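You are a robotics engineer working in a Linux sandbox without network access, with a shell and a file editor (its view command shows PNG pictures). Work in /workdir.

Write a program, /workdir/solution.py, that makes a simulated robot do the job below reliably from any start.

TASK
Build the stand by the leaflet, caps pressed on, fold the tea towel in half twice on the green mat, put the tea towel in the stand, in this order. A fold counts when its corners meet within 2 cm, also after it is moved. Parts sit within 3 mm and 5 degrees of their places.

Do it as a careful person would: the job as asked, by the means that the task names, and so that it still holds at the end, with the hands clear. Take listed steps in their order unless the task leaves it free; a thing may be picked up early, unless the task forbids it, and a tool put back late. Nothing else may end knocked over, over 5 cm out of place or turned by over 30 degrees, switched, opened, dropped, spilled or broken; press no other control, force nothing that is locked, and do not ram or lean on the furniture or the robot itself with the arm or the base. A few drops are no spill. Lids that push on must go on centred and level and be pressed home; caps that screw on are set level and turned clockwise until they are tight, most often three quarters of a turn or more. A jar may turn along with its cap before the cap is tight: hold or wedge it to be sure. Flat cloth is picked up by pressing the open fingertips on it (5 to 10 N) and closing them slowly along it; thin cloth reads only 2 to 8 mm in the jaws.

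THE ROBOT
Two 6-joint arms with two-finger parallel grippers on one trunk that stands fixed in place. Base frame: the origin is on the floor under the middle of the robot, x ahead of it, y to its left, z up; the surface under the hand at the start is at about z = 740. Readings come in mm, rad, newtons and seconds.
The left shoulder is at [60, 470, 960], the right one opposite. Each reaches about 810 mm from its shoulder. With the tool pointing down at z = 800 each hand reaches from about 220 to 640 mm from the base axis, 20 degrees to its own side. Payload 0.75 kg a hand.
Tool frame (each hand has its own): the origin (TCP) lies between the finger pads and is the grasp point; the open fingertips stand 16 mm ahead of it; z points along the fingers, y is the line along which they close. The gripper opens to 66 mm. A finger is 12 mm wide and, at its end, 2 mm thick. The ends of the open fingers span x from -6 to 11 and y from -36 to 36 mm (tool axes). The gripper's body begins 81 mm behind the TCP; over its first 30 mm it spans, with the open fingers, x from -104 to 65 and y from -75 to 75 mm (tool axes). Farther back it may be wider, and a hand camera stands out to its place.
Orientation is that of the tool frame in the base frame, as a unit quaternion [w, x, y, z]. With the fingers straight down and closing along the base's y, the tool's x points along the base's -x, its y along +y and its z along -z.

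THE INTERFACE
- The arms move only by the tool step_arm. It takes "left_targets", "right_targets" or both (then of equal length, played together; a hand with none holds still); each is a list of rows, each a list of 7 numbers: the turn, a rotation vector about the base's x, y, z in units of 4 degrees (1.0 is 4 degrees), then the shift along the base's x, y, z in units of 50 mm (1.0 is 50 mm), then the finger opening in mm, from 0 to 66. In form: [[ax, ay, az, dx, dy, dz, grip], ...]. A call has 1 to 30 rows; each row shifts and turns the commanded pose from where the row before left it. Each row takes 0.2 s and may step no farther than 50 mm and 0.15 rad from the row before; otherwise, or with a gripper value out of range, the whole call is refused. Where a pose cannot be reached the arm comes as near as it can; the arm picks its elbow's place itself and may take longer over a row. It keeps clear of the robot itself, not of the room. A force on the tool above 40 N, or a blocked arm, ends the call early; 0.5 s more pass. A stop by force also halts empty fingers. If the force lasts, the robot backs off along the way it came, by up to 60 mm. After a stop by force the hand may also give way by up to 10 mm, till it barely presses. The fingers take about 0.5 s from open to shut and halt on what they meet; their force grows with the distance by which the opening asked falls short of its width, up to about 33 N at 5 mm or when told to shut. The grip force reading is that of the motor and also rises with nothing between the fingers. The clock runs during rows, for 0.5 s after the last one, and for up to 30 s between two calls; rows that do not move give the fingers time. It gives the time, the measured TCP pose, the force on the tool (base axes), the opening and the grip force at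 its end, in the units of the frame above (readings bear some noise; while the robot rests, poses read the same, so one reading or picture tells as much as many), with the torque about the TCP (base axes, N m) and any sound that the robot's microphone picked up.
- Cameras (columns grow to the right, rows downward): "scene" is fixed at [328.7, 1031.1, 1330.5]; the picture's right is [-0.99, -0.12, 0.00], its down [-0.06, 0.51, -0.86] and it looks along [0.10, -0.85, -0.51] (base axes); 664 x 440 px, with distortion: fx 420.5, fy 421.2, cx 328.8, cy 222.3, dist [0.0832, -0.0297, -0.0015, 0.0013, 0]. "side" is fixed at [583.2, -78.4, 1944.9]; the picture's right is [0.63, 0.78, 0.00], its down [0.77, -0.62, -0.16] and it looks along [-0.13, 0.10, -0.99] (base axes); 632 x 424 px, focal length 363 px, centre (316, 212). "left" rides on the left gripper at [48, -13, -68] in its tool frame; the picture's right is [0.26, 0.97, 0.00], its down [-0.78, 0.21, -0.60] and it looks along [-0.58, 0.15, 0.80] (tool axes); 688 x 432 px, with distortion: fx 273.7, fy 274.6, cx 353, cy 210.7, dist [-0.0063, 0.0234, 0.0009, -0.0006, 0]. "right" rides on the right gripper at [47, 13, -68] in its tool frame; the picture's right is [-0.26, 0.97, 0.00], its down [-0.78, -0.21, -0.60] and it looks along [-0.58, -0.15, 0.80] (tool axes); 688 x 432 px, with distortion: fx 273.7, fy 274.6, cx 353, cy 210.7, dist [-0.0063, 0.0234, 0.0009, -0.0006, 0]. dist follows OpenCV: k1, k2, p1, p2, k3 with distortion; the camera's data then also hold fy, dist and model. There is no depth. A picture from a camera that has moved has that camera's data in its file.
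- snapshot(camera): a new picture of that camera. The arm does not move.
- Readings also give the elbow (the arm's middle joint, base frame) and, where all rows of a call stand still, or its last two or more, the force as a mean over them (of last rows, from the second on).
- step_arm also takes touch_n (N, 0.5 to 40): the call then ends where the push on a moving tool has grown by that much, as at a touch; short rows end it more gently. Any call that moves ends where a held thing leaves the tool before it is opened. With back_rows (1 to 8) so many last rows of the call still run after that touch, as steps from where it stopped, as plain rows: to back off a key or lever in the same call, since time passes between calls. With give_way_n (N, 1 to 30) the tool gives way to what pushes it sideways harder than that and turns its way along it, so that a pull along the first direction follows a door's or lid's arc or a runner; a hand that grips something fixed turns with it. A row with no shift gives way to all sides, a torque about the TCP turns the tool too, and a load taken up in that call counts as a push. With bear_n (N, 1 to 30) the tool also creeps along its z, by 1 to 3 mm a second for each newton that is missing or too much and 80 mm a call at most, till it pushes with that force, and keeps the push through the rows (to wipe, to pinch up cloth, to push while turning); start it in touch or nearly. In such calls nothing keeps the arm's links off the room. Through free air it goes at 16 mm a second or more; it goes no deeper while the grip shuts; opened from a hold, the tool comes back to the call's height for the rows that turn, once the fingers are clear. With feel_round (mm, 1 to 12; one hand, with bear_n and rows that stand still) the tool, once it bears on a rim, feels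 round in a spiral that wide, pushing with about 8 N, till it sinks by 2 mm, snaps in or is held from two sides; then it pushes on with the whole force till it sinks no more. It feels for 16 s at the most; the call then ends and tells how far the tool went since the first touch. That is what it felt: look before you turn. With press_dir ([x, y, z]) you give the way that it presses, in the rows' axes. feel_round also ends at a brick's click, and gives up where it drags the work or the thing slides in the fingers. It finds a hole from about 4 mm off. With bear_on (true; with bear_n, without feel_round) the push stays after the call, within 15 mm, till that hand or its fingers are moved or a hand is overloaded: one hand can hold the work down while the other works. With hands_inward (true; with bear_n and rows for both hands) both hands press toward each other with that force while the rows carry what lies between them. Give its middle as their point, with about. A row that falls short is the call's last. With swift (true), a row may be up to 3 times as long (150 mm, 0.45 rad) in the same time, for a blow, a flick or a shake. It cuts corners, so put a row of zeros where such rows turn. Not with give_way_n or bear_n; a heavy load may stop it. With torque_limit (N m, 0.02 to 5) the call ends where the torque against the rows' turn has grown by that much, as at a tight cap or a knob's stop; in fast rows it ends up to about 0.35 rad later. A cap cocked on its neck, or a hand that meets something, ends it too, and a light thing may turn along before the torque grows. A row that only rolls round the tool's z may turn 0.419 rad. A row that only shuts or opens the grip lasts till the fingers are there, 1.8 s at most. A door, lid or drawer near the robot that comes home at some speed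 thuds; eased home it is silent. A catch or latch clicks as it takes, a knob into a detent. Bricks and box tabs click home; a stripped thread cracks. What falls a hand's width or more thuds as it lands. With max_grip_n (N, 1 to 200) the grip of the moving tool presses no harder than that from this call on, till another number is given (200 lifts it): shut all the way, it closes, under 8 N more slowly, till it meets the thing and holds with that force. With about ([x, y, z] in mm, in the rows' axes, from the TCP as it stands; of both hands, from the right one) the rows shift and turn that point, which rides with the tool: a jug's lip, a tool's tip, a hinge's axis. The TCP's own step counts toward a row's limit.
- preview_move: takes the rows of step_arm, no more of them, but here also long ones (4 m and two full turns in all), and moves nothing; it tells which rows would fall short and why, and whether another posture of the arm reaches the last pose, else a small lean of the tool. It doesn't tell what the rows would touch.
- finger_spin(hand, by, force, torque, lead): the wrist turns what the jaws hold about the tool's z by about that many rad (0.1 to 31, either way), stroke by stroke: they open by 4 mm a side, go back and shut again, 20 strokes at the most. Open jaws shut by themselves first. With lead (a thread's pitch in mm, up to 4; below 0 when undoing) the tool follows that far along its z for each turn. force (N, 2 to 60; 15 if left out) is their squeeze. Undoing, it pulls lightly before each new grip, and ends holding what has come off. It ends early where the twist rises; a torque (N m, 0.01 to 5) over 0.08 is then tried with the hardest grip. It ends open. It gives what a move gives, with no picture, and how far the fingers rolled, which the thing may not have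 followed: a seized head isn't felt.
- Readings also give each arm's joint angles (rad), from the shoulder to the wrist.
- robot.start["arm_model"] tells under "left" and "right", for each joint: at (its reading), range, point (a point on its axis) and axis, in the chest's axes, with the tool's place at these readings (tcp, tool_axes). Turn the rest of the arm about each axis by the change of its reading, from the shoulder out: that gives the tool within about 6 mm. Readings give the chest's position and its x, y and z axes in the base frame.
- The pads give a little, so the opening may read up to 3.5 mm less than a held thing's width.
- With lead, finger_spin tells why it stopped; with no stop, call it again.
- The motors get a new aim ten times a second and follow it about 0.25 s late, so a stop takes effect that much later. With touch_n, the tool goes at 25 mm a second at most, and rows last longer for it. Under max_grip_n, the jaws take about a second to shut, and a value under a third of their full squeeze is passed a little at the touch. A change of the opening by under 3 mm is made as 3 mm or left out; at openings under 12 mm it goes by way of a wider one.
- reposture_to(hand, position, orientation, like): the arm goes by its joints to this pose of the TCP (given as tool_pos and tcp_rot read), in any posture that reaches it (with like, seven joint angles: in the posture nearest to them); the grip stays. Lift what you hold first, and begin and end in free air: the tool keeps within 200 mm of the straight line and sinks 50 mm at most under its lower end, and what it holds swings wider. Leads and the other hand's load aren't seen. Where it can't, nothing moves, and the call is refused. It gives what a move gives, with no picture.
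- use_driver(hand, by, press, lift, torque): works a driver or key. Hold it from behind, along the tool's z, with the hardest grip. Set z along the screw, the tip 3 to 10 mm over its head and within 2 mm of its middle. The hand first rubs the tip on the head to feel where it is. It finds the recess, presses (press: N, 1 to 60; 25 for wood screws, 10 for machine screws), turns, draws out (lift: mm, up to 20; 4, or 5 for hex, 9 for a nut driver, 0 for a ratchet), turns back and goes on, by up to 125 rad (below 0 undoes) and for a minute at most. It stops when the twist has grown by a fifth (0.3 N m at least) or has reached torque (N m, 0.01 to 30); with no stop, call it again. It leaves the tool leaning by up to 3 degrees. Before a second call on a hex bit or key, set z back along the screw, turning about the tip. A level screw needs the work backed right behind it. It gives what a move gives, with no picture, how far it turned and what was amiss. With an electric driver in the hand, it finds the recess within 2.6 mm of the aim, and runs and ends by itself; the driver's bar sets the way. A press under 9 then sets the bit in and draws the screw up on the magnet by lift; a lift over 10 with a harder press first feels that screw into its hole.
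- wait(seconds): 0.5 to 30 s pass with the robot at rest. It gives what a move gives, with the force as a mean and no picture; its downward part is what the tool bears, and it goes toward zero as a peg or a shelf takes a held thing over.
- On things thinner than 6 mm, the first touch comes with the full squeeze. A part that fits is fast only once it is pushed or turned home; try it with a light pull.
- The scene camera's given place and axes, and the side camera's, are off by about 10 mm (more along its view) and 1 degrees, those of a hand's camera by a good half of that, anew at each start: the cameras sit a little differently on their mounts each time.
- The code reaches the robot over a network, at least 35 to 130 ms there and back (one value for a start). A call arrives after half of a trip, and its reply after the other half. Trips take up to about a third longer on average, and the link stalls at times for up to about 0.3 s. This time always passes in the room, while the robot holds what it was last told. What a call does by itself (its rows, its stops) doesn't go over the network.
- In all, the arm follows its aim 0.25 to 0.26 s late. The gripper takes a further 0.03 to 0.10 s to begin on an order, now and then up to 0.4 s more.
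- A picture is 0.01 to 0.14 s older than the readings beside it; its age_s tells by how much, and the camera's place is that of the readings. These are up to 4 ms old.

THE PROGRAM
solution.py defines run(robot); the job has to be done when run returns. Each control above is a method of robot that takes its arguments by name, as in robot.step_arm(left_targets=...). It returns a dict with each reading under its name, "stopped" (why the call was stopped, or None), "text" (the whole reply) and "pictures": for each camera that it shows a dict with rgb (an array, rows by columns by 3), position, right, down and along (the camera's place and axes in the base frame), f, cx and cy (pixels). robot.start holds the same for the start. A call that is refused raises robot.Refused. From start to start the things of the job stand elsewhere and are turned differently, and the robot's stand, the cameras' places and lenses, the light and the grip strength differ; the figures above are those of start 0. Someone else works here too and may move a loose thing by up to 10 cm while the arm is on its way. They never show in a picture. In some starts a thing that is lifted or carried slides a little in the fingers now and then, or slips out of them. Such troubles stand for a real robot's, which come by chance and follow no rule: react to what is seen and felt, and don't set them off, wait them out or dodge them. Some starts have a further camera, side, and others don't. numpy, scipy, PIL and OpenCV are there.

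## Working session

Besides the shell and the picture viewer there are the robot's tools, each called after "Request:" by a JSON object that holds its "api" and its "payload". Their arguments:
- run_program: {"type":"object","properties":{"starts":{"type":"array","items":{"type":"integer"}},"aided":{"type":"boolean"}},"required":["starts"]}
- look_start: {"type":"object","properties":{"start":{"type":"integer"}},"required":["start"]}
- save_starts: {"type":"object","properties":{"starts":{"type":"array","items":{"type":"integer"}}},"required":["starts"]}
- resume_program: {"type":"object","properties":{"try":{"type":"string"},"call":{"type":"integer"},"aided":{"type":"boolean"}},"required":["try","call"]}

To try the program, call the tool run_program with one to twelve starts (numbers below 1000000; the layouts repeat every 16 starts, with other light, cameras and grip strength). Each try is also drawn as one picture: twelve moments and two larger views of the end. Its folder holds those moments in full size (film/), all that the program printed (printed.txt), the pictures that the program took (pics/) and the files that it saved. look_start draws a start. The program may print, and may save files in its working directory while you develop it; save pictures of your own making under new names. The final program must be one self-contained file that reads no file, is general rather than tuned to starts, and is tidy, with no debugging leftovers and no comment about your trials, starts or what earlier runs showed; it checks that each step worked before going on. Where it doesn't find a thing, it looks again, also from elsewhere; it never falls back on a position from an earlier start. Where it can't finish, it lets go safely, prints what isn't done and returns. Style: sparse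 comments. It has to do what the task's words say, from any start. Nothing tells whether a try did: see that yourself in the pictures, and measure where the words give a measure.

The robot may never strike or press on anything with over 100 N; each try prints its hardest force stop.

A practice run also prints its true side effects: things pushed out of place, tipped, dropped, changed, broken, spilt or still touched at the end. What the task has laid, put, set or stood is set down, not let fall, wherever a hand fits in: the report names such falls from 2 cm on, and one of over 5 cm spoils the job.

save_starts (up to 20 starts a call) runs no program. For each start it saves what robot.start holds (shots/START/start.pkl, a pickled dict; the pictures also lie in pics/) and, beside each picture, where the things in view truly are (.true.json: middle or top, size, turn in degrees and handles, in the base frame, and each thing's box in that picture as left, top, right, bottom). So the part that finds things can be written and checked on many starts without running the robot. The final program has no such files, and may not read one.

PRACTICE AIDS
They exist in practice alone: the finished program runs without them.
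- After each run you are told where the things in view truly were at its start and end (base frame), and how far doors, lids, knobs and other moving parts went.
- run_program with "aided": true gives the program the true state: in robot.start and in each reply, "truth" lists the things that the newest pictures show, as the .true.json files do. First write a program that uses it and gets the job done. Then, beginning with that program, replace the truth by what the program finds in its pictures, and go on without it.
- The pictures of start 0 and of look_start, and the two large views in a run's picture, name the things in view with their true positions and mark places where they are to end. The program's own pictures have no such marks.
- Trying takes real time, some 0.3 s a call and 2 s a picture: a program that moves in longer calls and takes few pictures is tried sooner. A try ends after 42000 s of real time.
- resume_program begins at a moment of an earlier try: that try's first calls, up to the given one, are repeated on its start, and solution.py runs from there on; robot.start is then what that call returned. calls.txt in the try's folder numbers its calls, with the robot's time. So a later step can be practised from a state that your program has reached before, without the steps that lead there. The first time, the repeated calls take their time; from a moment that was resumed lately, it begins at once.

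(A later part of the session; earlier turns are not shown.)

```bash
cd /workdir/dev && cat lib.py | head -60; cat > t157.py <<'EOF'
from lib import *
import pickle,sys
B=pickle.load(open('/tmp/b161.pkl','rb')); sol.say=lambda *a: print(*a)
want=[tuple(a.split(':')) for a in sys.argv[1:]]; ims=[]
for b in B:
    if b[1]!='round' or (b[0],str(b[2][0][1])) not in want: continue
    t=[t for e in b[2] for t in e[8] or [] if 'price' in t['name']][0]
    S=[shot_of(e) for e in b[2]]; c=np.array(t['centre'])
    p,m=board_pose(S,b[3],frame(at_height(c+[12,-12,0],BASE+25),rz(rad(t['yaw']+8))))
    for s in S:
        im=s.rgb.copy(); k=blackness(s,b[3]); im[k>0.9]=(0,0,120); im[(k>0)&(k<0.9)]=(90,0,90)
        cs,_=cv2.findContours(s.cover(BOARD.shape.corners,p),cv2.RETR_LIST,cv2.CHAIN_APPROX_NONE); cv2.drawContours(im,cs,-1,(255,255,0),1)
        ims.append(im[:230,130:580])
rows=[np.hstack(ims[k:k+3]) for k in range(0,len(ims),3)]
cv2.imwrite('/workdir/view/a.png',np.vstack(rows)[...,::-1])
EOF
python3 t157.py 412:956 412:1136 407:844 402:1020
```

```text
import sys,glob,types,pickle,numpy as np,cv2
sol=types.ModuleType('sol'); sys.modules['sol']=sol
exec(compile(''.join(open(f).read() for f in sorted(glob.glob('/workdir/src/*.py'))),'/workdir/dev/_all.py','exec'),sol.__dict__)
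open('/workdir/dev/_all.py','w').write(''.join(open(f).read() for f in sorted(glob.glob('/workdir/src/*.py'))))
from sol import *
np.set_printoptions(precision=2,suppress=True,linewidth=200)
def start(s): return pickle.load(open(f'/workdir/shots/{s%16}/start.pkl','rb'))
def rundir(r): return glob.glob(f'/workdir/runs/{r}')[0] if '/' not in r else r
def records(r,kind=None):
    out=[]
    with open(rundir(r)+'/log.pkl','rb') as f:
        while True:
            try: e=pickle.load(f)
            except Exception: break
            if kind is None or e[0]==kind:
                un=lambda x: x if x.ndim==3 else cv2.imdecode(x,1)[...,::-1].copy()
                if e[0]=='shot': e[4]['rgb']=un(e[4]['rgb'])
                if e[0]=='peek': e=e[:3]+(un(e[3]),)
                out.append(e)
    return out
_S0=None
_T={}
def tints(r):
    if r not in _T:
        S=shots(r,'cal',False); _T[r]={}
        for h in ('left','right'):
            Q=[s for s in S if s.arm.name==h]
            if Q:
                for s in Q: s.arm=Q[0].arm
                balance(Q[0].arm,Q,np.array([430,0,741.])); _T[r][h]=Q[0].arm.tint
    return _T[r]
PAL=np.array([[0,0,0],[70,70,70],[255,0,0],[0,200,220],[0,130,0],[220,160,60],[255,255,255]],np.uint8)
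def shots(r,tag=None,tint=True):
    global _S0
    _S0=_S0 or start(0); out=[]
    E=records(r,'shot'); last={e[3]:e[5] for e in E}
    for _,n,t,h,pic,err,mount,op,truth in E:
        if not err.any(): err=last[h]
        if tag is not None and not t.startswith(tag): continue
        a=Arm(h,_S0); a.errors=err; a.mount=mount; a.opening=op
        a.tint=[e for e in E if e[3]==h][-1][4]['tint'] if 'tint' in pic else tints(r).get(h,a.tint) if tint else a.tint
        s=Shot(pic,a); s.tag=t; s.n=n; s.truth=truth; out.append(s)
    return out
def grid(ims,fn='/workdir/view/a.png',cols=2,scale=1,labels=None):
    ims=[np.ascontiguousarray(i if i.ndim==3 else np.dstack([i]*3)) for i in ims]
    if scale!=1: ims=[cv2.resize(i,None,fx=scale,fy=scale,interpolation=cv2.INTER_AREA if scale<1 else cv2.INTER_CUBIC) for i in ims]
    H=max(i.shape[0] for i in ims);W=max(i.shape[1] for i in ims)
    out=np.zeros((H*((len(ims)+cols-1)//cols),W*min(cols,len(ims)),3),np.uint8)
    for k,i in enumerate(ims):
        y,x=k//cols*H,k%cols*W; out[y:y+i.shape[0],x:x+i.shape[1]]=i
        if labels: cv2.putText(out,str(labels[k]),(x+3,y+14),0,0.5,(255,255,0),1)
    cv2.imwrite(fn,out[:,:,::-1])
def dots(im,uv,c=(0,255,0),r=1):
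    for u in np.reshape(uv,(-1,2)):
        if np.abs(u).max()<3000: cv2.circle(im,(int(round(u[0]*16)),int(round(u[1]*16))),int(r*16),c,-1,cv2.LINE_AA,4)
def truth_things(s):
    import json
    seen={}
    for f in glob.glob(f'/workdir/shots/{s%16}/pics/*.true.json'):
        for t in json.load(open(f))['things']: seen[(t['name'],tuple(t.get('centre',t.get('top'))))]=t
   board [19290.  4941. -2323.] [0.79 0.58 0.49]
   board [11638.5   572.2 -2987.7] [0.51 0.36 0.38]
   board [20744. 24897. 28705.] [0.81 0.6  0.84]
   board [31771.3 31677.8 29960.9] [0.8  0.8  0.66]
```

View /workdir/view/a.png

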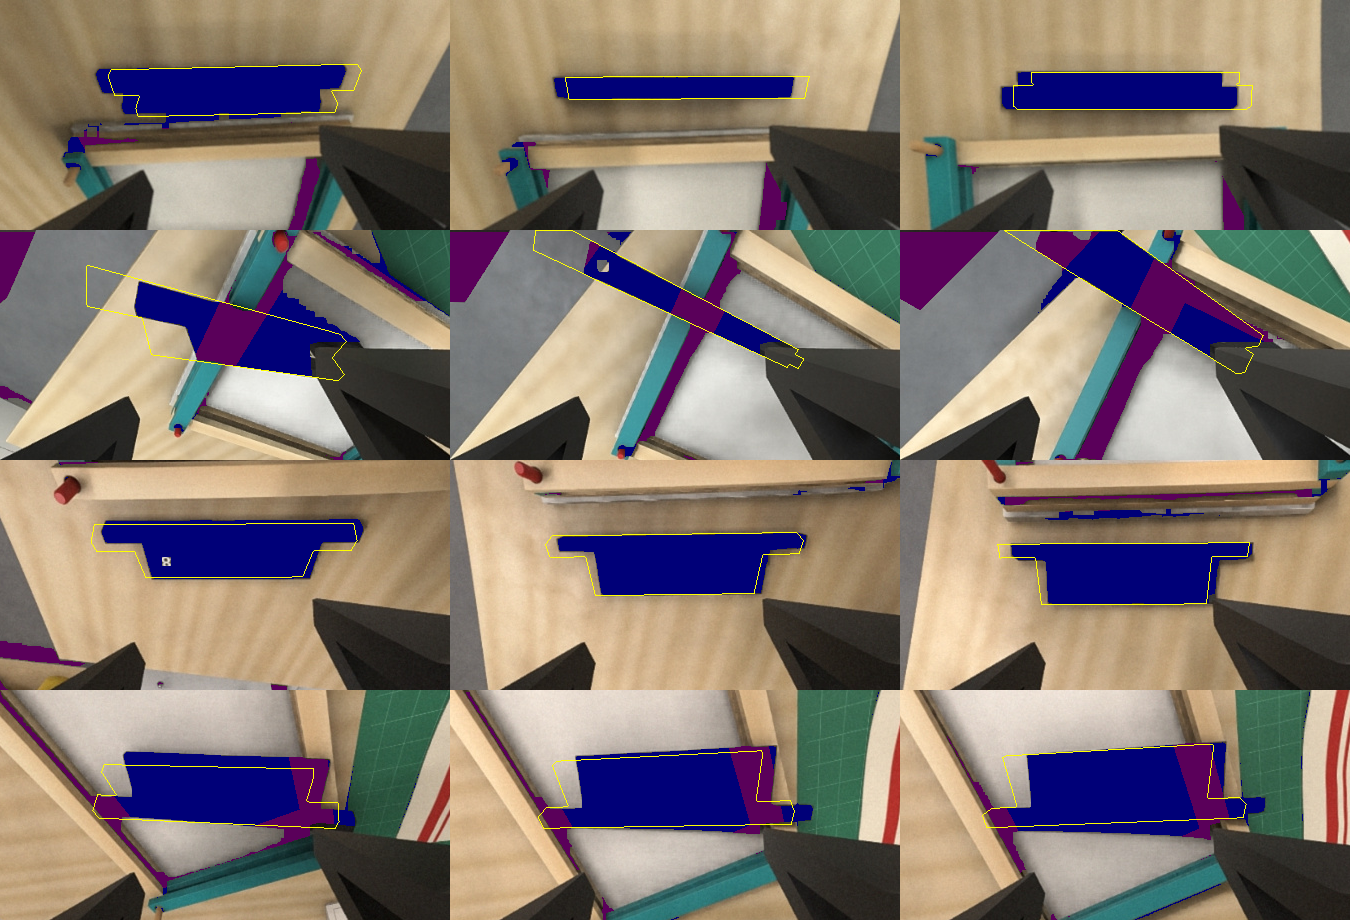

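```bash
cd /workdir && cat > /tmp/e.py <<'EOF'
exec(open('dev/ed.py').read())
between('src/e_find.py','def board_pose(','def squared(','''def board_pose(shots, stand, strip):
    """The pose near strip in which the price board, however it lies, covers the most black, and the merit of what it covers."""
    def covered(middle):
        pose = middle @ frame(-SIGN_TOP / 2 * UP)
        return np.concatenate([merit[shot.cover(BOARD.shape.corners, pose) > 0] for shot, merit in zip(shots, merits)])

    rng, merits, options = np.random.default_rng(0), [blackness(shot, stand) for shot in shots], []
    for roll in (0, 95, -95):
        best = [strip @ frame(axes=rx(rad(roll)))] * 6
        for scale in np.geomspace(10, 0.5, 20):
            trials = best + [nudge(middle, rng.normal(0, scale, 6) * [2, 1, 1, 1.5, 0.7, 0.7]) for middle in best * 12]
            best = sorted(trials, key=lambda middle: -covered(middle).sum())[:6]
        options.append(best[0])
    say('   board', np.array([covered(option).sum() for option in options]))  #dev
    middle = max(options, key=lambda option: covered(option).sum())
    return middle @ frame(-SIGN_TOP / 2 * UP), covered(middle).mean()


''')
EOF
python3 /tmp/e.py; cd dev; time OMP_NUM_THREADS=1 python3 t156.py round
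```

```text
400  843 tilt  17/ 17 dyaw   -1 err [-1. -2. -2.] merit 0.71 4s
401  988 tilt  12/ 11 dyaw   -0 err [-5. -2. -4.] merit 0.82 4s
401 1082 tilt  11/ 10 dyaw   -1 err [-5. -4. -3.] merit 0.82 4s
402  911 tilt  15/ 15 dyaw   -1 err [-5. -1. -0.] merit 0.73 4s
402  965 tilt  12/ 10 dyaw   -1 err [-4. -3. -2.] merit 0.83 4s
402 1020 tilt   0/  2 dyaw   -1 err [-9. -2.  6.] merit 0.86 4s
405  750 tilt  12/ 10 dyaw    0 err [ 0.  6. -2.] merit 0.82 4s
405  804 tilt 101/ 99 dyaw    1 err [-0.  5. -1.] merit 0.77 4s
405  963 tilt  19/ 19 dyaw    0 err [-2.  5.  0.] merit 0.73 4s
407  844 tilt  19/ 19 dyaw    0 err [-5.  0. -2.] merit 0.56 4s
408  781 tilt   0/  0 dyaw   -1 err [ 7. -6. -3.] merit 0.89 4s
408  864 tilt  18/ 18 dyaw   -0 err [ 8. -4. -3.] merit 0.77 4s
409  739 tilt  12/ 19 dyaw   -1 err [-4. -5. -3.] merit 0.69 4s
409  800 tilt  96/ 96 dyaw   -1 err [-11.  -5.  -1.] merit 0.80 4s
409  874 tilt   0/  5 dyaw   -1 err [-15.  -4.   6.] merit 0.90 4s
412  956 tilt  97/ 97 dyaw   -1 err [-14.  -9.  -3.] merit 0.90 4s
412 1027 tilt 102/100 dyaw   -1 err [-10.  -7.  -5.] merit 0.84 4s
412 1094 tilt  92/ 91 dyaw   -1 err [-10.  -8.  -2.] merit 0.83 4s
412 1115 tilt  93/ 89 dyaw   -1 err [-9. -9. -3.] merit 0.80 4s
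412 1136 tilt  93/ 92 dyaw   -1 err [ -9. -10.  -3.] merit 0.84 4s
414 1020 tilt   9/ 10 dyaw    0 err [ 1.  3. -4.] merit 0.76 4s
real	0m44.739s
user	1m17.043s
sys	0m0.298s
```

```bash
cd /workdir/dev && cat > t158.py <<'EOF'
from lib import *
import pickle,sys,time
from multiprocessing import Pool
cv2.setNumThreads(1)
SL=[s for s in pickle.load(open('/tmp/s161.pkl','rb')) if s[1]=='survey']
seen=set(); jobs=[]
for s in SL:
    T={ (t['name'],tuple(np.round(np.array(t['centre'])/4))):t for e in s[2] for t in e[8] or [] if 'slat' in t['name'] and 'price' not in t['name'] and t['centre'][1]<130}
    key=(s[0],tuple(sorted(T)))
    if key in seen: continue
    seen.add(key); jobs.append((s,list(T.values())))
def one(j):
    s,T=j; sol.say=lambda *a: None
    S=[shot_of(e) for e in s[2]][5:]; stand,nb=s[3],s[4]; out=[f'== {s[0]} call {s[2][0][1]} built {nb} stand {stand[:2,3].round()}']
    loose=[t for t in T if not any(norm((apply(inverse(stand),t['centre'])-sp[:3,3]-5.5*UP)*[1,1,2])<20 and not t.get('tilt') for b,sp in LEAFLET[:nb] if b.name==t['name'][:len(b.name)])]
    out.append('  true '+' '.join('%s%s y%d t%s'%(t['name'][0],apply(inverse(stand),t['centre']).round(),t['yaw'],t.get('tilt')) for t in loose))
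    fitted=[apply(spot,p) for bar,spot in LEAFLET[:nb] for p in bar.shape.corners]
    for name,Q in (('mask',[q.without(fitted,stand) for q in S]),('none',S)):
        F=find_slats(Q,(180,-780),(900,130))
        out.append('  %s '%name+' '.join('%s%s y%d %.2f'%(b.name[0],apply(inverse(stand)@p,5.5*UP).round(),deg(wrap(bearing(p[:,0]),np.pi)),m) for b,p,m in F if p[1,3]<130))
    return '\n'.join(out)
with Pool(2) as P: print('\n'.join(P.map(one,jobs)))
EOF
time OMP_NUM_THREADS=1 python3 t158.py | sed 's/\. / /g; s/\.\]/]/g; s/  */ /g'
```

```text
== 400 call 377 built 4 stand [ 497 -347]
 true l[-90 85 25] y-146 t8
 mask l[-90 82 24] y33 0.74
 none l[-90 82 25] y33 0.86 l[ 12 118 8] y-7 0.41
== 400 call 527 built 5 stand [ 496 -349]
 true l[-134 254 -2] y-125 t0
 mask l[-134 251 -2] y55 0.77
 none l[-134 251 -2] y55 0.77 l[ 29 -97 -1] y-8 0.59 l[-40 119 8] y-7 0.42
== 401 call 298 built 2 stand [ 409 -450]
 true s[-120 432 -5] y-87 t0
 mask s[-124 431 -4] y-87 0.93 l[197 302 13] y89 0.44
 none s[-124 431 -4] y-87 0.93 l[ 1 -100 2] y1 0.70 l[ 1 101 5] y1 0.62 l[197 302 13] y89 0.44
== 401 call 414 built 4 stand [ 409 -450]
 true 
 mask l[198 313 14] y89 0.54
 none l[198 313 14] y89 0.54 l[ 11 121 10] y0 0.45 l[ 7 -101 2] y1 0.42 s[134 1 -0] y-88 0.40
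== 401 call 525 built 5 stand [ 409 -450]
 true l[-83 407 -1] y-90 t1
 mask l[-86 406 -1] y89 0.80 l[197 281 13] y89 0.45
 none l[-86 406 -1] y89 0.80 l[ 6 -109 8] y0 0.49 s[131 1 12] y-88 0.46 l[197 281 13] y89 0.45 l[ 10 121 10] y0 0.43
== 401 call 703 built 7 stand [ 409 -450]
 true s[-115 33 37] y84 t4
 mask l[197 283 14] y89 0.46 l[-115 -195 4] y0 0.38
 none s[-121 34 35] y83 0.68 l[197 268 13] y89 0.45 l[-58 106 8] y1 0.43 l[-15 -90 9] y0 0.41 l[-115 -195 4] y0 0.38
== 402 call 338 built 2 stand [ 496 -456]
 true 
 mask 
 none l[ 1 -101 2] y-2 0.64 l[ -1 101 6] y-3 0.59
== 402 call 492 built 3 stand [ 495 -456]
 true s[-163 241 -4] y-90 t0
 mask s[-166 241 -5] y89 0.84
 none s[-166 241 -5] y89 0.84
== 402 call 690 built 5 stand [ 494 -456]
 true l[-41 181 -2] y-157 t179
 mask l[-44 179 -2] y22 0.78
 none l[-44 179 -2] y22 0.78 l[ 14 -112 2] y-3 0.43
== 403 call 189 built 0 stand [ 400 -314]
 true 
 mask 
 none 
== 403 call 248 built 0 stand [ 400 -314]
 true l[-150 314 -4] y-87 t90
 mask l[-154 427 -6] y-86 0.52 l[-168 320 -7] y-87 0.51
 none l[-154 427 -6] y-86 0.52 l[-168 320 -7] y-87 0.51
== 403 call 296 built 0 stand [ 400 -314]
 true l[-155 314 -4] y-88 t90
 mask l[-172 309 -8] y-87 0.37
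 none l[-172 309 -8] y-87 0.37
== 403 call 452 built 1 stand [ 400 -315]
 true l[ 6 -100 3] y177 t180 l[-83 305 -6] y-96 t178
 mask l[-88 305 -5] y83 0.66
 none l[ 1 -99 5] y-3 0.68 l[-88 305 -5] y83 0.66
== 403 call 627 built 3 stand [ 400 -315]
 true l[ 5 -100 3] y177 t180 l[-111 323 -2] y-89 t92 s[-154 193 -7] y-101 t0
 mask s[-158 193 -8] y79 0.94
 none s[-158 193 -8] y79 0.94 s[145 1 -8] y86 0.52 l[ 12 101 5] y-3 0.46
== 403 call 763 built 5 stand [ 400 -316]
 true l[ 5 -101 4] y177 t180 l[-110 324 -1] y-89 t92
 mask 
 none s[131 11 7] y85 0.52 l[ 23 -98 -3] y-3 0.51
== 403 call 840 built 5 stand [ 400 -316]
 true l[ 5 -100 4] y177 t180 l[ -4 132 12] y-161 t172
 mask l[-14 143 -2] y14 0.39
 none l[ -9 132 10] y20 0.73 s[131 11 8] y85 0.54 l[ 22 -98 -3] y-3 0.52
== 404 call 567 built 4 stand [ 428 -317]
 true 
 mask 
 none l[ 14 102 6] y-4 0.47
== 404 call 634 built 4 stand [ 428 -317]
 true l[-58 37 24] y-153 t3
 mask 
 none l[-58 31 20] y27 0.65 l[ 13 101 6] y-4 0.59
== 404 call 805 built 5 stand [ 427 -318]
 true l[-57 37 24] y-154 t3
 mask 
 none l[-58 31 20] y27 0.66 l[ 7 -103 -0] y-4 0.46
== 405 call 273 built 2 stand [ 497 -483]
 true s[69 66 14] y-96 t5
 mask s[68 72 14] y84 0.85
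 none s[68 72 14] y84 0.93
== 405 call 361 built 3 stand [ 497 -483]
 true 
 mask 
 none 
== 405 call 649 built 7 stand [ 496 -483]
 true s[-203 194 -8] y88 t180
 mask s[-206 197 -3] y88 0.79 l[ -73 -211 -5] y-6 0.40
 none s[-206 197 -3] y88 0.79 l[ 17 100 -1] y-6 0.55 s[131 -1 1] y84 0.53 l[-26 -96 4] y-6 0.41 l[ -73 -211 -5] y-6 0.40
== 406 call 367 built 4 stand [ 427 -328]
 true l[ -4 -53 28] y21 t0
 mask 
 none l[ -7 -56 27] y20 0.88 s[134 -2 -0] y-76 0.57 l[ -3 -101 4] y12 0.52
== 406 call 513 built 5 stand [ 426 -328]
 true l[ -4 -53 28] y21 t0
 mask 
 none l[ -7 -57 27] y20 0.95 s[133 10 5] y-78 0.53 l[ 22 -103 3] y13 0.46
== 407 call 263 built 1 stand [ 443 -462]
 true l[ 2 168 -3] y-148 t1
 mask l[ -5 169 -4] y32 0.82
 none l[ -5 169 -4] y32 0.82 l[ -1 -101 6] y20 0.69
== 407 call 312 built 1 stand [ 443 -462]
 true l[-11 456 -4] y-90 t0
 mask l[-16 457 -5] y-89 0.96
 none l[-16 457 -5] y-89 0.96 l[ -2 -101 6] y20 0.66
== 407 call 544 built 5 stand [ 443 -461]
 true l[ -1 329 -2] y-116 t0
 mask l[ -7 330 -5] y64 0.68 l[347 337 -10] y86 0.41
 none l[ -7 330 -5] y64 0.68 s[146 -6 -7] y-69 0.56 l[-18 -96 7] y20 0.44 l[347 337 -10] y86 0.41
== 407 call 695 built 7 stand [ 442 -461]
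 true 
 mask l[340 323 -8] y86 0.41
 none l[ 12 -101 -6] y20 0.56 l[-14 100 7] y21 0.42 l[340 323 -8] y86 0.41
== 408 call 298 built 2 stand [ 436 -392]
 true s[86 75 16] y-72 t5
 mask s[92 67 16] y-72 0.85
 none s[92 67 16] y-72 0.93 l[ -0 -101 7] y20 0.71
== 408 call 569 built 6 stand [ 435 -391]
 true s[92 79 38] y-79 t88
 mask 
 none l[ 25 -112 -3] y20 0.45 l[-98 238 -4] y89 0.42 l[-60 105 6] y20 0.41
== 408 call 628 built 6 stand [ 435 -391]
 true s[ 83 349 0] y-80 t90
 mask 
 none l[ 6 -109 6] y20 0.49 l[-45 105 7] y20 0.47 l[-98 243 5] y89 0.43
== 409 call 227 built 1 stand [ 491 -389]
 true l[-13 182 -5] y-148 t1
 mask l[-22 179 -6] y31 0.84
 none l[-22 179 -6] y31 0.84 l[ -1 -102 5] y12 0.70
== 409 call 492 built 5 stand [ 490 -389]
 true l[ -0 152 -6] y-165 t179
 mask l[ -9 148 -7] y14 0.92
 none l[ -9 148 -7] y14 0.92 l[ 12 -108 4] y12 0.48 l[ 9 98 4] y12 0.45
== 412 call 296 built 3 stand [ 469 -465]
 true 
 mask 
 none 
== 412 call 401 built 4 stand [ 469 -465]
 true l[-16 112 20] y-142 t15
 mask l[-27 107 5] y37 0.43
 none l[-27 107 17] y37 0.82
== 412 call 669 built 7 stand [ 467 -465]
 true s[-947 -71 -747] y93 t90
 mask 
 none l[ 13 102 8] y10 0.60 l[ 1 -113 3] y10 0.54
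== 414 call 382 built 4 stand [ 426 -360]
 true l[-28 87 22] y-136 t9
 mask 
 none l[-27 88 20] y44 0.70
== 414 call 525 built 5 stand [ 425 -361]
 true l[-28 86 22] y-136 t9
 mask 
 none l[-27 88 20] y44 0.73
== 414 call 639 built 6 stand [ 425 -360]
 true s[ 53 150 28] y-87 t17
 mask 
 none 
== 414 call 690 built 6 stand [ 425 -361]
 true s[ 66 156 25] y-87 t16
 mask 
 none s[ 67 158 24] y-86 0.79
== 414 call 737 built 6 stand [ 425 -361]
 true s[ 75 162 25] y-87 t15
 mask 
 none s[ 76 164 23] y-86 0.78 l[ 23 -106 1] y11 0.40
== 414 call 783 built 6 stand [ 425 -361]
 true s[ 91 167 24] y-88 t15
 mask s[115 166 -3] y-74 0.35
 none s[ 92 169 23] y-87 0.77
== 414 call 833 built 6 stand [ 425 -361]
 true s[111 171 23] y-87 t14
 mask 
 none s[111 174 22] y-87 0.80 l[ 9 -106 1] y10 0.41
== 414 call 882 built 6 stand [ 425 -361]
 true s[128 174 22] y-92 t14
 mask s[133 173 -3] y-89 0.38
 none s[128 176 22] y88 0.83 l[-28 109 5] y11 0.41
== 414 call 932 built 6 stand [ 425 -361]
 true s[145 172 21] y-106 t15
 mask s[152 173 3] y80 0.38
 none s[146 175 20] y74 0.80
real	4m18.376s
user	8m11.988s
sys	0m14.072s
```

```bash
cd /workdir && for s in 402 405 412; do echo == $s; grep -a -B7 "left hand missed" runs/161_start$s/log.txt | grep -a -E "BAR|TAKE|SLATS|DRAG|TROUBLE" | cut -c1-230; done; grep -a -c "left hand missed" runs/1[56]?_start*/log.txt | grep -v ":0"
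```

```text
== 402
BAR short slat [510.65 382.1  749.57] 88.35 0.98 2
TAKE left short slat 0.0 [ 1.02 -7.36 25.24] [-0.  0.]
TROUBLE 329 the left hand missed a short slat | add fetch_and_mount pass_slat hand_over take
== 405
BAR short slat [540.65 364.75 747.1 ] 91.43 0.95 1
TAKE left short slat 0.0 [ 0.1   2.77 18.42] [-0.  0.]
TROUBLE 352 the left hand missed a short slat | add fetch_and_mount pass_slat hand_over take
== 412
BAR short slat [558.13 404.49 750.  ] 97.34 0.97 1
TAKE left short slat 0.0 [ 0.95  2.63 19.62] [-0.  0.]
TROUBLE 286 the left hand missed a short slat | add fetch_and_mount pass_slat hand_over take
runs/156_start309/log.txt:1
runs/156_start313/log.txt:1
runs/156_start314/log.txt:1
runs/158_start341/log.txt:1
runs/158_start342/log.txt:1
runs/158_start345/log.txt:1
runs/159_start315/log.txt:1
runs/159_start321/log.txt:1
runs/159_start330/log.txt:1
runs/159_start333/log.txt:1
runs/160_start328/log.txt:1
runs/160_start332/log.txt:1
runs/160_start353/log.txt:1
runs/161_start401/log.txt:1
runs/161_start402/log.txt:1
runs/161_start403/log.txt:1
runs/161_start405/log.txt:1
runs/161_start412/log.txt:1
```

```bash
cd /workdir && cat > /tmp/e.py <<'EOF'
exec(open('dev/ed.py').read())
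sub('src/e_find.py',
('''def black_in(shot, limit=255):
    grey = shot.smooth.max(2)
    dark = (grey < min(limit, 0.42 * np.percentile(grey[shot.clear > 0], 90))) & (shot.colours == DARK)''',
'''def black_in(shot):
    grey = shot.smooth.max(2)
    dark = (grey < 0.42 * np.percentile(grey[shot.clear > 0], 90)) & (shot.colours == DARK)'''))
sub('src/g_build.py',
('''        for arm, views in zip(self.arms, ((), RIGHT_VIEWS)) if self.troubled else ():
            shots += self.survey(arm, [(x, arm.side * 130, 8) for x in (570, 400, 230)] + list(views))
            self.rest(arm)
        fitted = [apply(spot, points) for bar, spot in self.built for points in bar.shape.corners]
        shots = [shot.without(fitted + [seat + points for seat in CAP_SEATS for points in CAP], self.stand) for shot in shots]
        self.slats, self.caps = find_slats(shots, *region), find_caps(shots, *region)
''','''        for arm in self.arms if self.troubled else ():
            shots += self.sweep(arm)
            self.rest(arm)
        self.slats = self.loose_slats(shots, *region)
        fitted = [apply(spot, points) for bar, spot in self.built for points in bar.shape.corners]
        shots = [shot.without(fitted + [seat + points for seat in CAP_SEATS for points in CAP], self.stand) for shot in shots]
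        self.caps = find_caps(shots, *region)
'''),
('''    def survey_parts(self):
''','''    def sweep(self, arm):
        """Pictures of where things that slip out of that hand may land."""
        lanes = [130] if arm is self.left else [-110, self.stand[1, 3] - 60]
        return self.survey(arm, [(x, y, 8) for y in lanes for x in (590, 420, 250)])

    def loose_slats(self, shots, low, high):
        """The slats in a region, without the built ones and what only looks like a slat along them."""
        def is_built(bar, pose, merit):
            ends = [apply(inverse(self.stand @ spot) @ pose, bar.holes)[:, 1] for kind, spot in self.built if kind is bar]
            return any(np.abs(aside).max() < (6 if merit > 0.65 else 26) and np.ptp(aside) < 12 for aside in ends)

        return [slat for slat in find_slats(shots, low, high) if norm((slat[1] - self.stand)[:2, 3]) > 170 or not is_built(*slat)]

    def survey_parts(self):
'''),
('''                    found = [slat[1:] for slat in find_slats(shots, centre[:2] - 220, centre[:2] + 220) if slat[0] is bar]''',
'''                    found = [slat[1:] for slat in self.loose_slats(shots, centre[:2] - 220, centre[:2] + 220) if slat[0] is bar]'''),
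('''            level = BASE if apply(inverse(self.stand), arm.goal[:3, 3])[1] > -113 else TABLE
            self.board = frame(at_height(arm.goal[:3, 3], level), rz(bearing((arm.goal @ held)[:, 0])))
        self.measure_stand()
''','''            self.board = frame(self.ground(arm.goal[:3, 3]), rz(bearing((arm.goal @ held)[:, 0])))
        self.measure_stand()

    def ground(self, point):
        """The point of the base or the table under a point."""
        return at_height(point, BASE if (np.abs(apply(inverse(self.stand), point)[:2]) < [143, 113]).all() else TABLE)
'''),
('''        strip = black_strip(self.survey(arm, ((380, -110, 8), *RIGHT_VIEWS, (430, -560, 5))), RIGHT_SIDE[0], (820, 180))
''','''        strip = black_strip(self.sweep(arm), self.stand)
'''),
('''            pose, overlap = board_pose(shots, strip)
''','''            pose, merit = board_pose(shots, self.stand, strip)
'''),
("pose[2, :3], overlap, [t for","pose[2, :3], merit, [t for"),
("            if overlap > 0.6 and norm((strip[:3, 3] - middle)[:2]) < 20:","            if merit > 0.45 and norm((strip[:3, 3] - middle)[:2]) < 20:"),
('''            if pose[2, 2] > 0.994:
                self.board = frame(pose[:3, 3], rz(bearing(pose[:, 0])))
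''','''            if pose[2, 2] > 0.98 and abs(pose[2, 0]) < 0.04 and pose[2, 3] < BASE + 20:
                self.board = frame(self.ground(pose[:3, 3]), rz(bearing(pose[:, 0])))
'''),
('''        on_base = (np.abs(apply(inverse(self.stand), tips)[:2]) < [DOWEL_X, DOWEL_Y]).all()
        tips[2] = max(tips[2], (BASE if on_base else TABLE) + 1.5)
''','''        tips[2] = max(tips[2], self.ground(tips)[2] + 1.5)
'''))
EOF
python3 /tmp/e.py; python3 dev/build.py final; python3 dev/unused.py; awk 'length>130' solution.py; cd dev; OMP_NUM_THREADS=1 python3 t156.py survey | sed 's/  */ /g' | cut -c1-60
```

```text
attrs never read set()
self attrs never set {'level'}
unknown set()
default never overridden hidden margin
2489 lines; >130: 0 >140: 0
400 835 tilt 17/ 0 dyaw -3 err [ -7. 5. -32.] merit 0.00 1s
401 979 tilt 12/ 0 dyaw 1 err [-10. -5. -20.] merit 0.00 1s
401 1039 tilt 11/ 0 dyaw -1 err [-11. -15. -20.] merit 0.00 
401 1133 tilt 107/ 0 dyaw -22 err [ 78. 114. -6.] merit 0.00
401 1154 tilt 106/ 0 dyaw -24 err [ 68. 117. -4.] merit 0.00
401 1180 tilt 105/ 0 dyaw -26 err [ 49. 118. -2.] merit 0.00
401 1208 tilt 104/ 0 dyaw -28 err [ 69. 128. -1.] merit 0.00
402 902 tilt 15/ 0 dyaw -1 err [-15. -4. -29.] merit 0.00 1s
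402 956 tilt 12/ 0 dyaw -2 err [ 1. -1. -20.] merit 0.00 1s
402 1011 tilt 0/ 0 dyaw -1 err [-7. 1. 11.] merit 0.00 1s
403 1139 tilt 11/ 0 dyaw -3 err [-12. -21. -20.] merit 0.00 
404 1421 tilt 4/ 0 dyaw -4 err [ 199. -467. -26.] merit 0.00
405 741 tilt 12/ 0 dyaw -5 err [ 27. 19. -21.] merit 0.00 1s
405 795 tilt 101/ 0 dyaw 3 err [-5. 3. -9.] merit 0.00 1s
405 886 tilt 19/ 0 dyaw 0 err [-10. 7. -35.] merit 0.00 1s
406 1128 tilt 9/ 0 dyaw -11 err [103. 102. -19.] merit 0.00 
407 788 tilt 19/ 0 dyaw 2 err [ 10. 3. -36.] merit 0.00 1s
408 772 tilt 0/ 0 dyaw -2 err [ 4. -5. 11.] merit 0.00 1s
408 815 tilt 18/ 0 dyaw -10 err [ 89. 119. -34.] merit 0.00 
409 730 tilt 12/ 0 dyaw -2 err [-11. -10. -20.] merit 0.00 1
409 791 tilt 96/ 0 dyaw 0 err [15. 1. -8.] merit 0.00 1s
409 865 tilt 0/ 0 dyaw -2 err [-21. -11. 11.] merit 0.00 1s
412 947 tilt 97/ 0 dyaw -1 err [-55. 282. 30.] merit 0.00 1s
412 1018 tilt 102/ 0 dyaw 0 err [-9. -2. 6.] merit 0.00 1s
412 1085 tilt 92/ 0 dyaw -5 err [ 1. 14. -3.] merit 0.00 1s
412 1106 tilt 93/ 0 dyaw -1 err [-11. -26. -2.] merit 0.00 1
412 1128 tilt 93/ 0 dyaw -6 err [ 0. 11. -2.] merit 0.00 1s
414 999 tilt 9/ 0 dyaw -6 err [ 90. 97. -19.] merit 0.00 1s
```

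```bash
cd /workdir && cat > /tmp/e.py <<'EOF'
exec(open('dev/ed.py').read())
between('src/e_find.py','def black_strip(','def board_pose(','''def black_strips(shots, stand):
    """The middles and directions of the black patches that are most like the price board, best first."""
    chart, kept = Chart((180, -780), (760, 220), 4.0), []
    strips = [best_rectangle(chart, lookup(blackness(shot, stand), chart.pixels(shot, BASE + 25)), 100, half, 20, 5.0)
              for shot in shots for half in (12, 28)]
    for strip, _ in sorted(strips, key=lambda option: -option[1]):
        if all(norm((strip - other)[:2, 3]) > 60 for other in kept):
            kept.append(raised(strip, BASE + 25))
    return kept


''')
between('src/g_build.py','        strip = black_strip(self.sweep','        raise Trouble(\'the price board was not found','''        for strip in black_strips(self.sweep(arm), self.stand)[:3]:
            for _ in range(3):
                middle = strip[:3, 3]
                shots = [self.look(arm, middle, handy(arm, middle, bearing(strip[:, 1])), *view) for view in ROUND_VIEWS]
                pose, merit = board_pose(shots, self.stand, strip)
                strip = frame(apply(pose, SIGN_TOP / 2 * UP), rz(bearing(pose[:, 0])))
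                say('BOARD', strip[:3, 3], float(deg(bearing(pose[:, 0]))), pose[2, :3], merit, [t for t in self.truth or [] if 'price' in t['name']])  #dev
                if merit < 0.45 or not TABLE - 5 < strip[2, 3] < BASE + 90:
                    break
                if norm((strip[:3, 3] - middle)[:2]) < 20:
                    return pose if pose[2, 1] > 0 else pose @ HALF_TURN
''')
EOF
python3 /tmp/e.py; sed -i 's/raised(black_strip(S,b\[3\]),/raised(black_strips(S,b[3])[0],/' dev/t156.py; python3 dev/build.py final; python3 dev/unused.py; grep -n "def locate_board" -A18 solution.py
rm -rf dev/src_162; cp -r src dev/src_162; df -h /workdir /tmp | tail -2
```

```text
attrs never read set()
self attrs never set {'level'}
unknown set()
default never overridden hidden margin
2494 lines; >130: 0 >140: 0
1594:    def locate_board(self):
1595-        """The pose of the price board, wherever and however it lies; its y points up rather than down."""
1596-        arm = self.right
1597-        for strip in black_strips(self.sweep(arm), self.stand)[:3]:
1598-            for _ in range(3):
1599-                middle = strip[:3, 3]
1600-                shots = [self.look(arm, middle, handy(arm, middle, bearing(strip[:, 1])), *view) for view in ROUND_VIEWS]
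1601-                pose, merit = board_pose(shots, self.stand, strip)
1602-                strip = frame(apply(pose, SIGN_TOP / 2 * UP), rz(bearing(pose[:, 0])))
1603-                if merit < 0.45 or not TABLE - 5 < strip[2, 3] < BASE + 90:
1604-                    break
1605-                if norm((strip[:3, 3] - middle)[:2]) < 20:
1606-                    return pose if pose[2, 1] > 0 else pose @ HALF_TURN
1607-        raise Trouble('the price board was not found')
1608-
1609-    def stand_board_up(self):
1610-        """Finds the price board after a trouble and sees to it that it stands on a level spot."""
1611-        arm = self.right
1612-        for _ in range(3):
/dev/vda        252G   19G   63G  23% /
/dev/vda        252G   19G   63G  23% /
```

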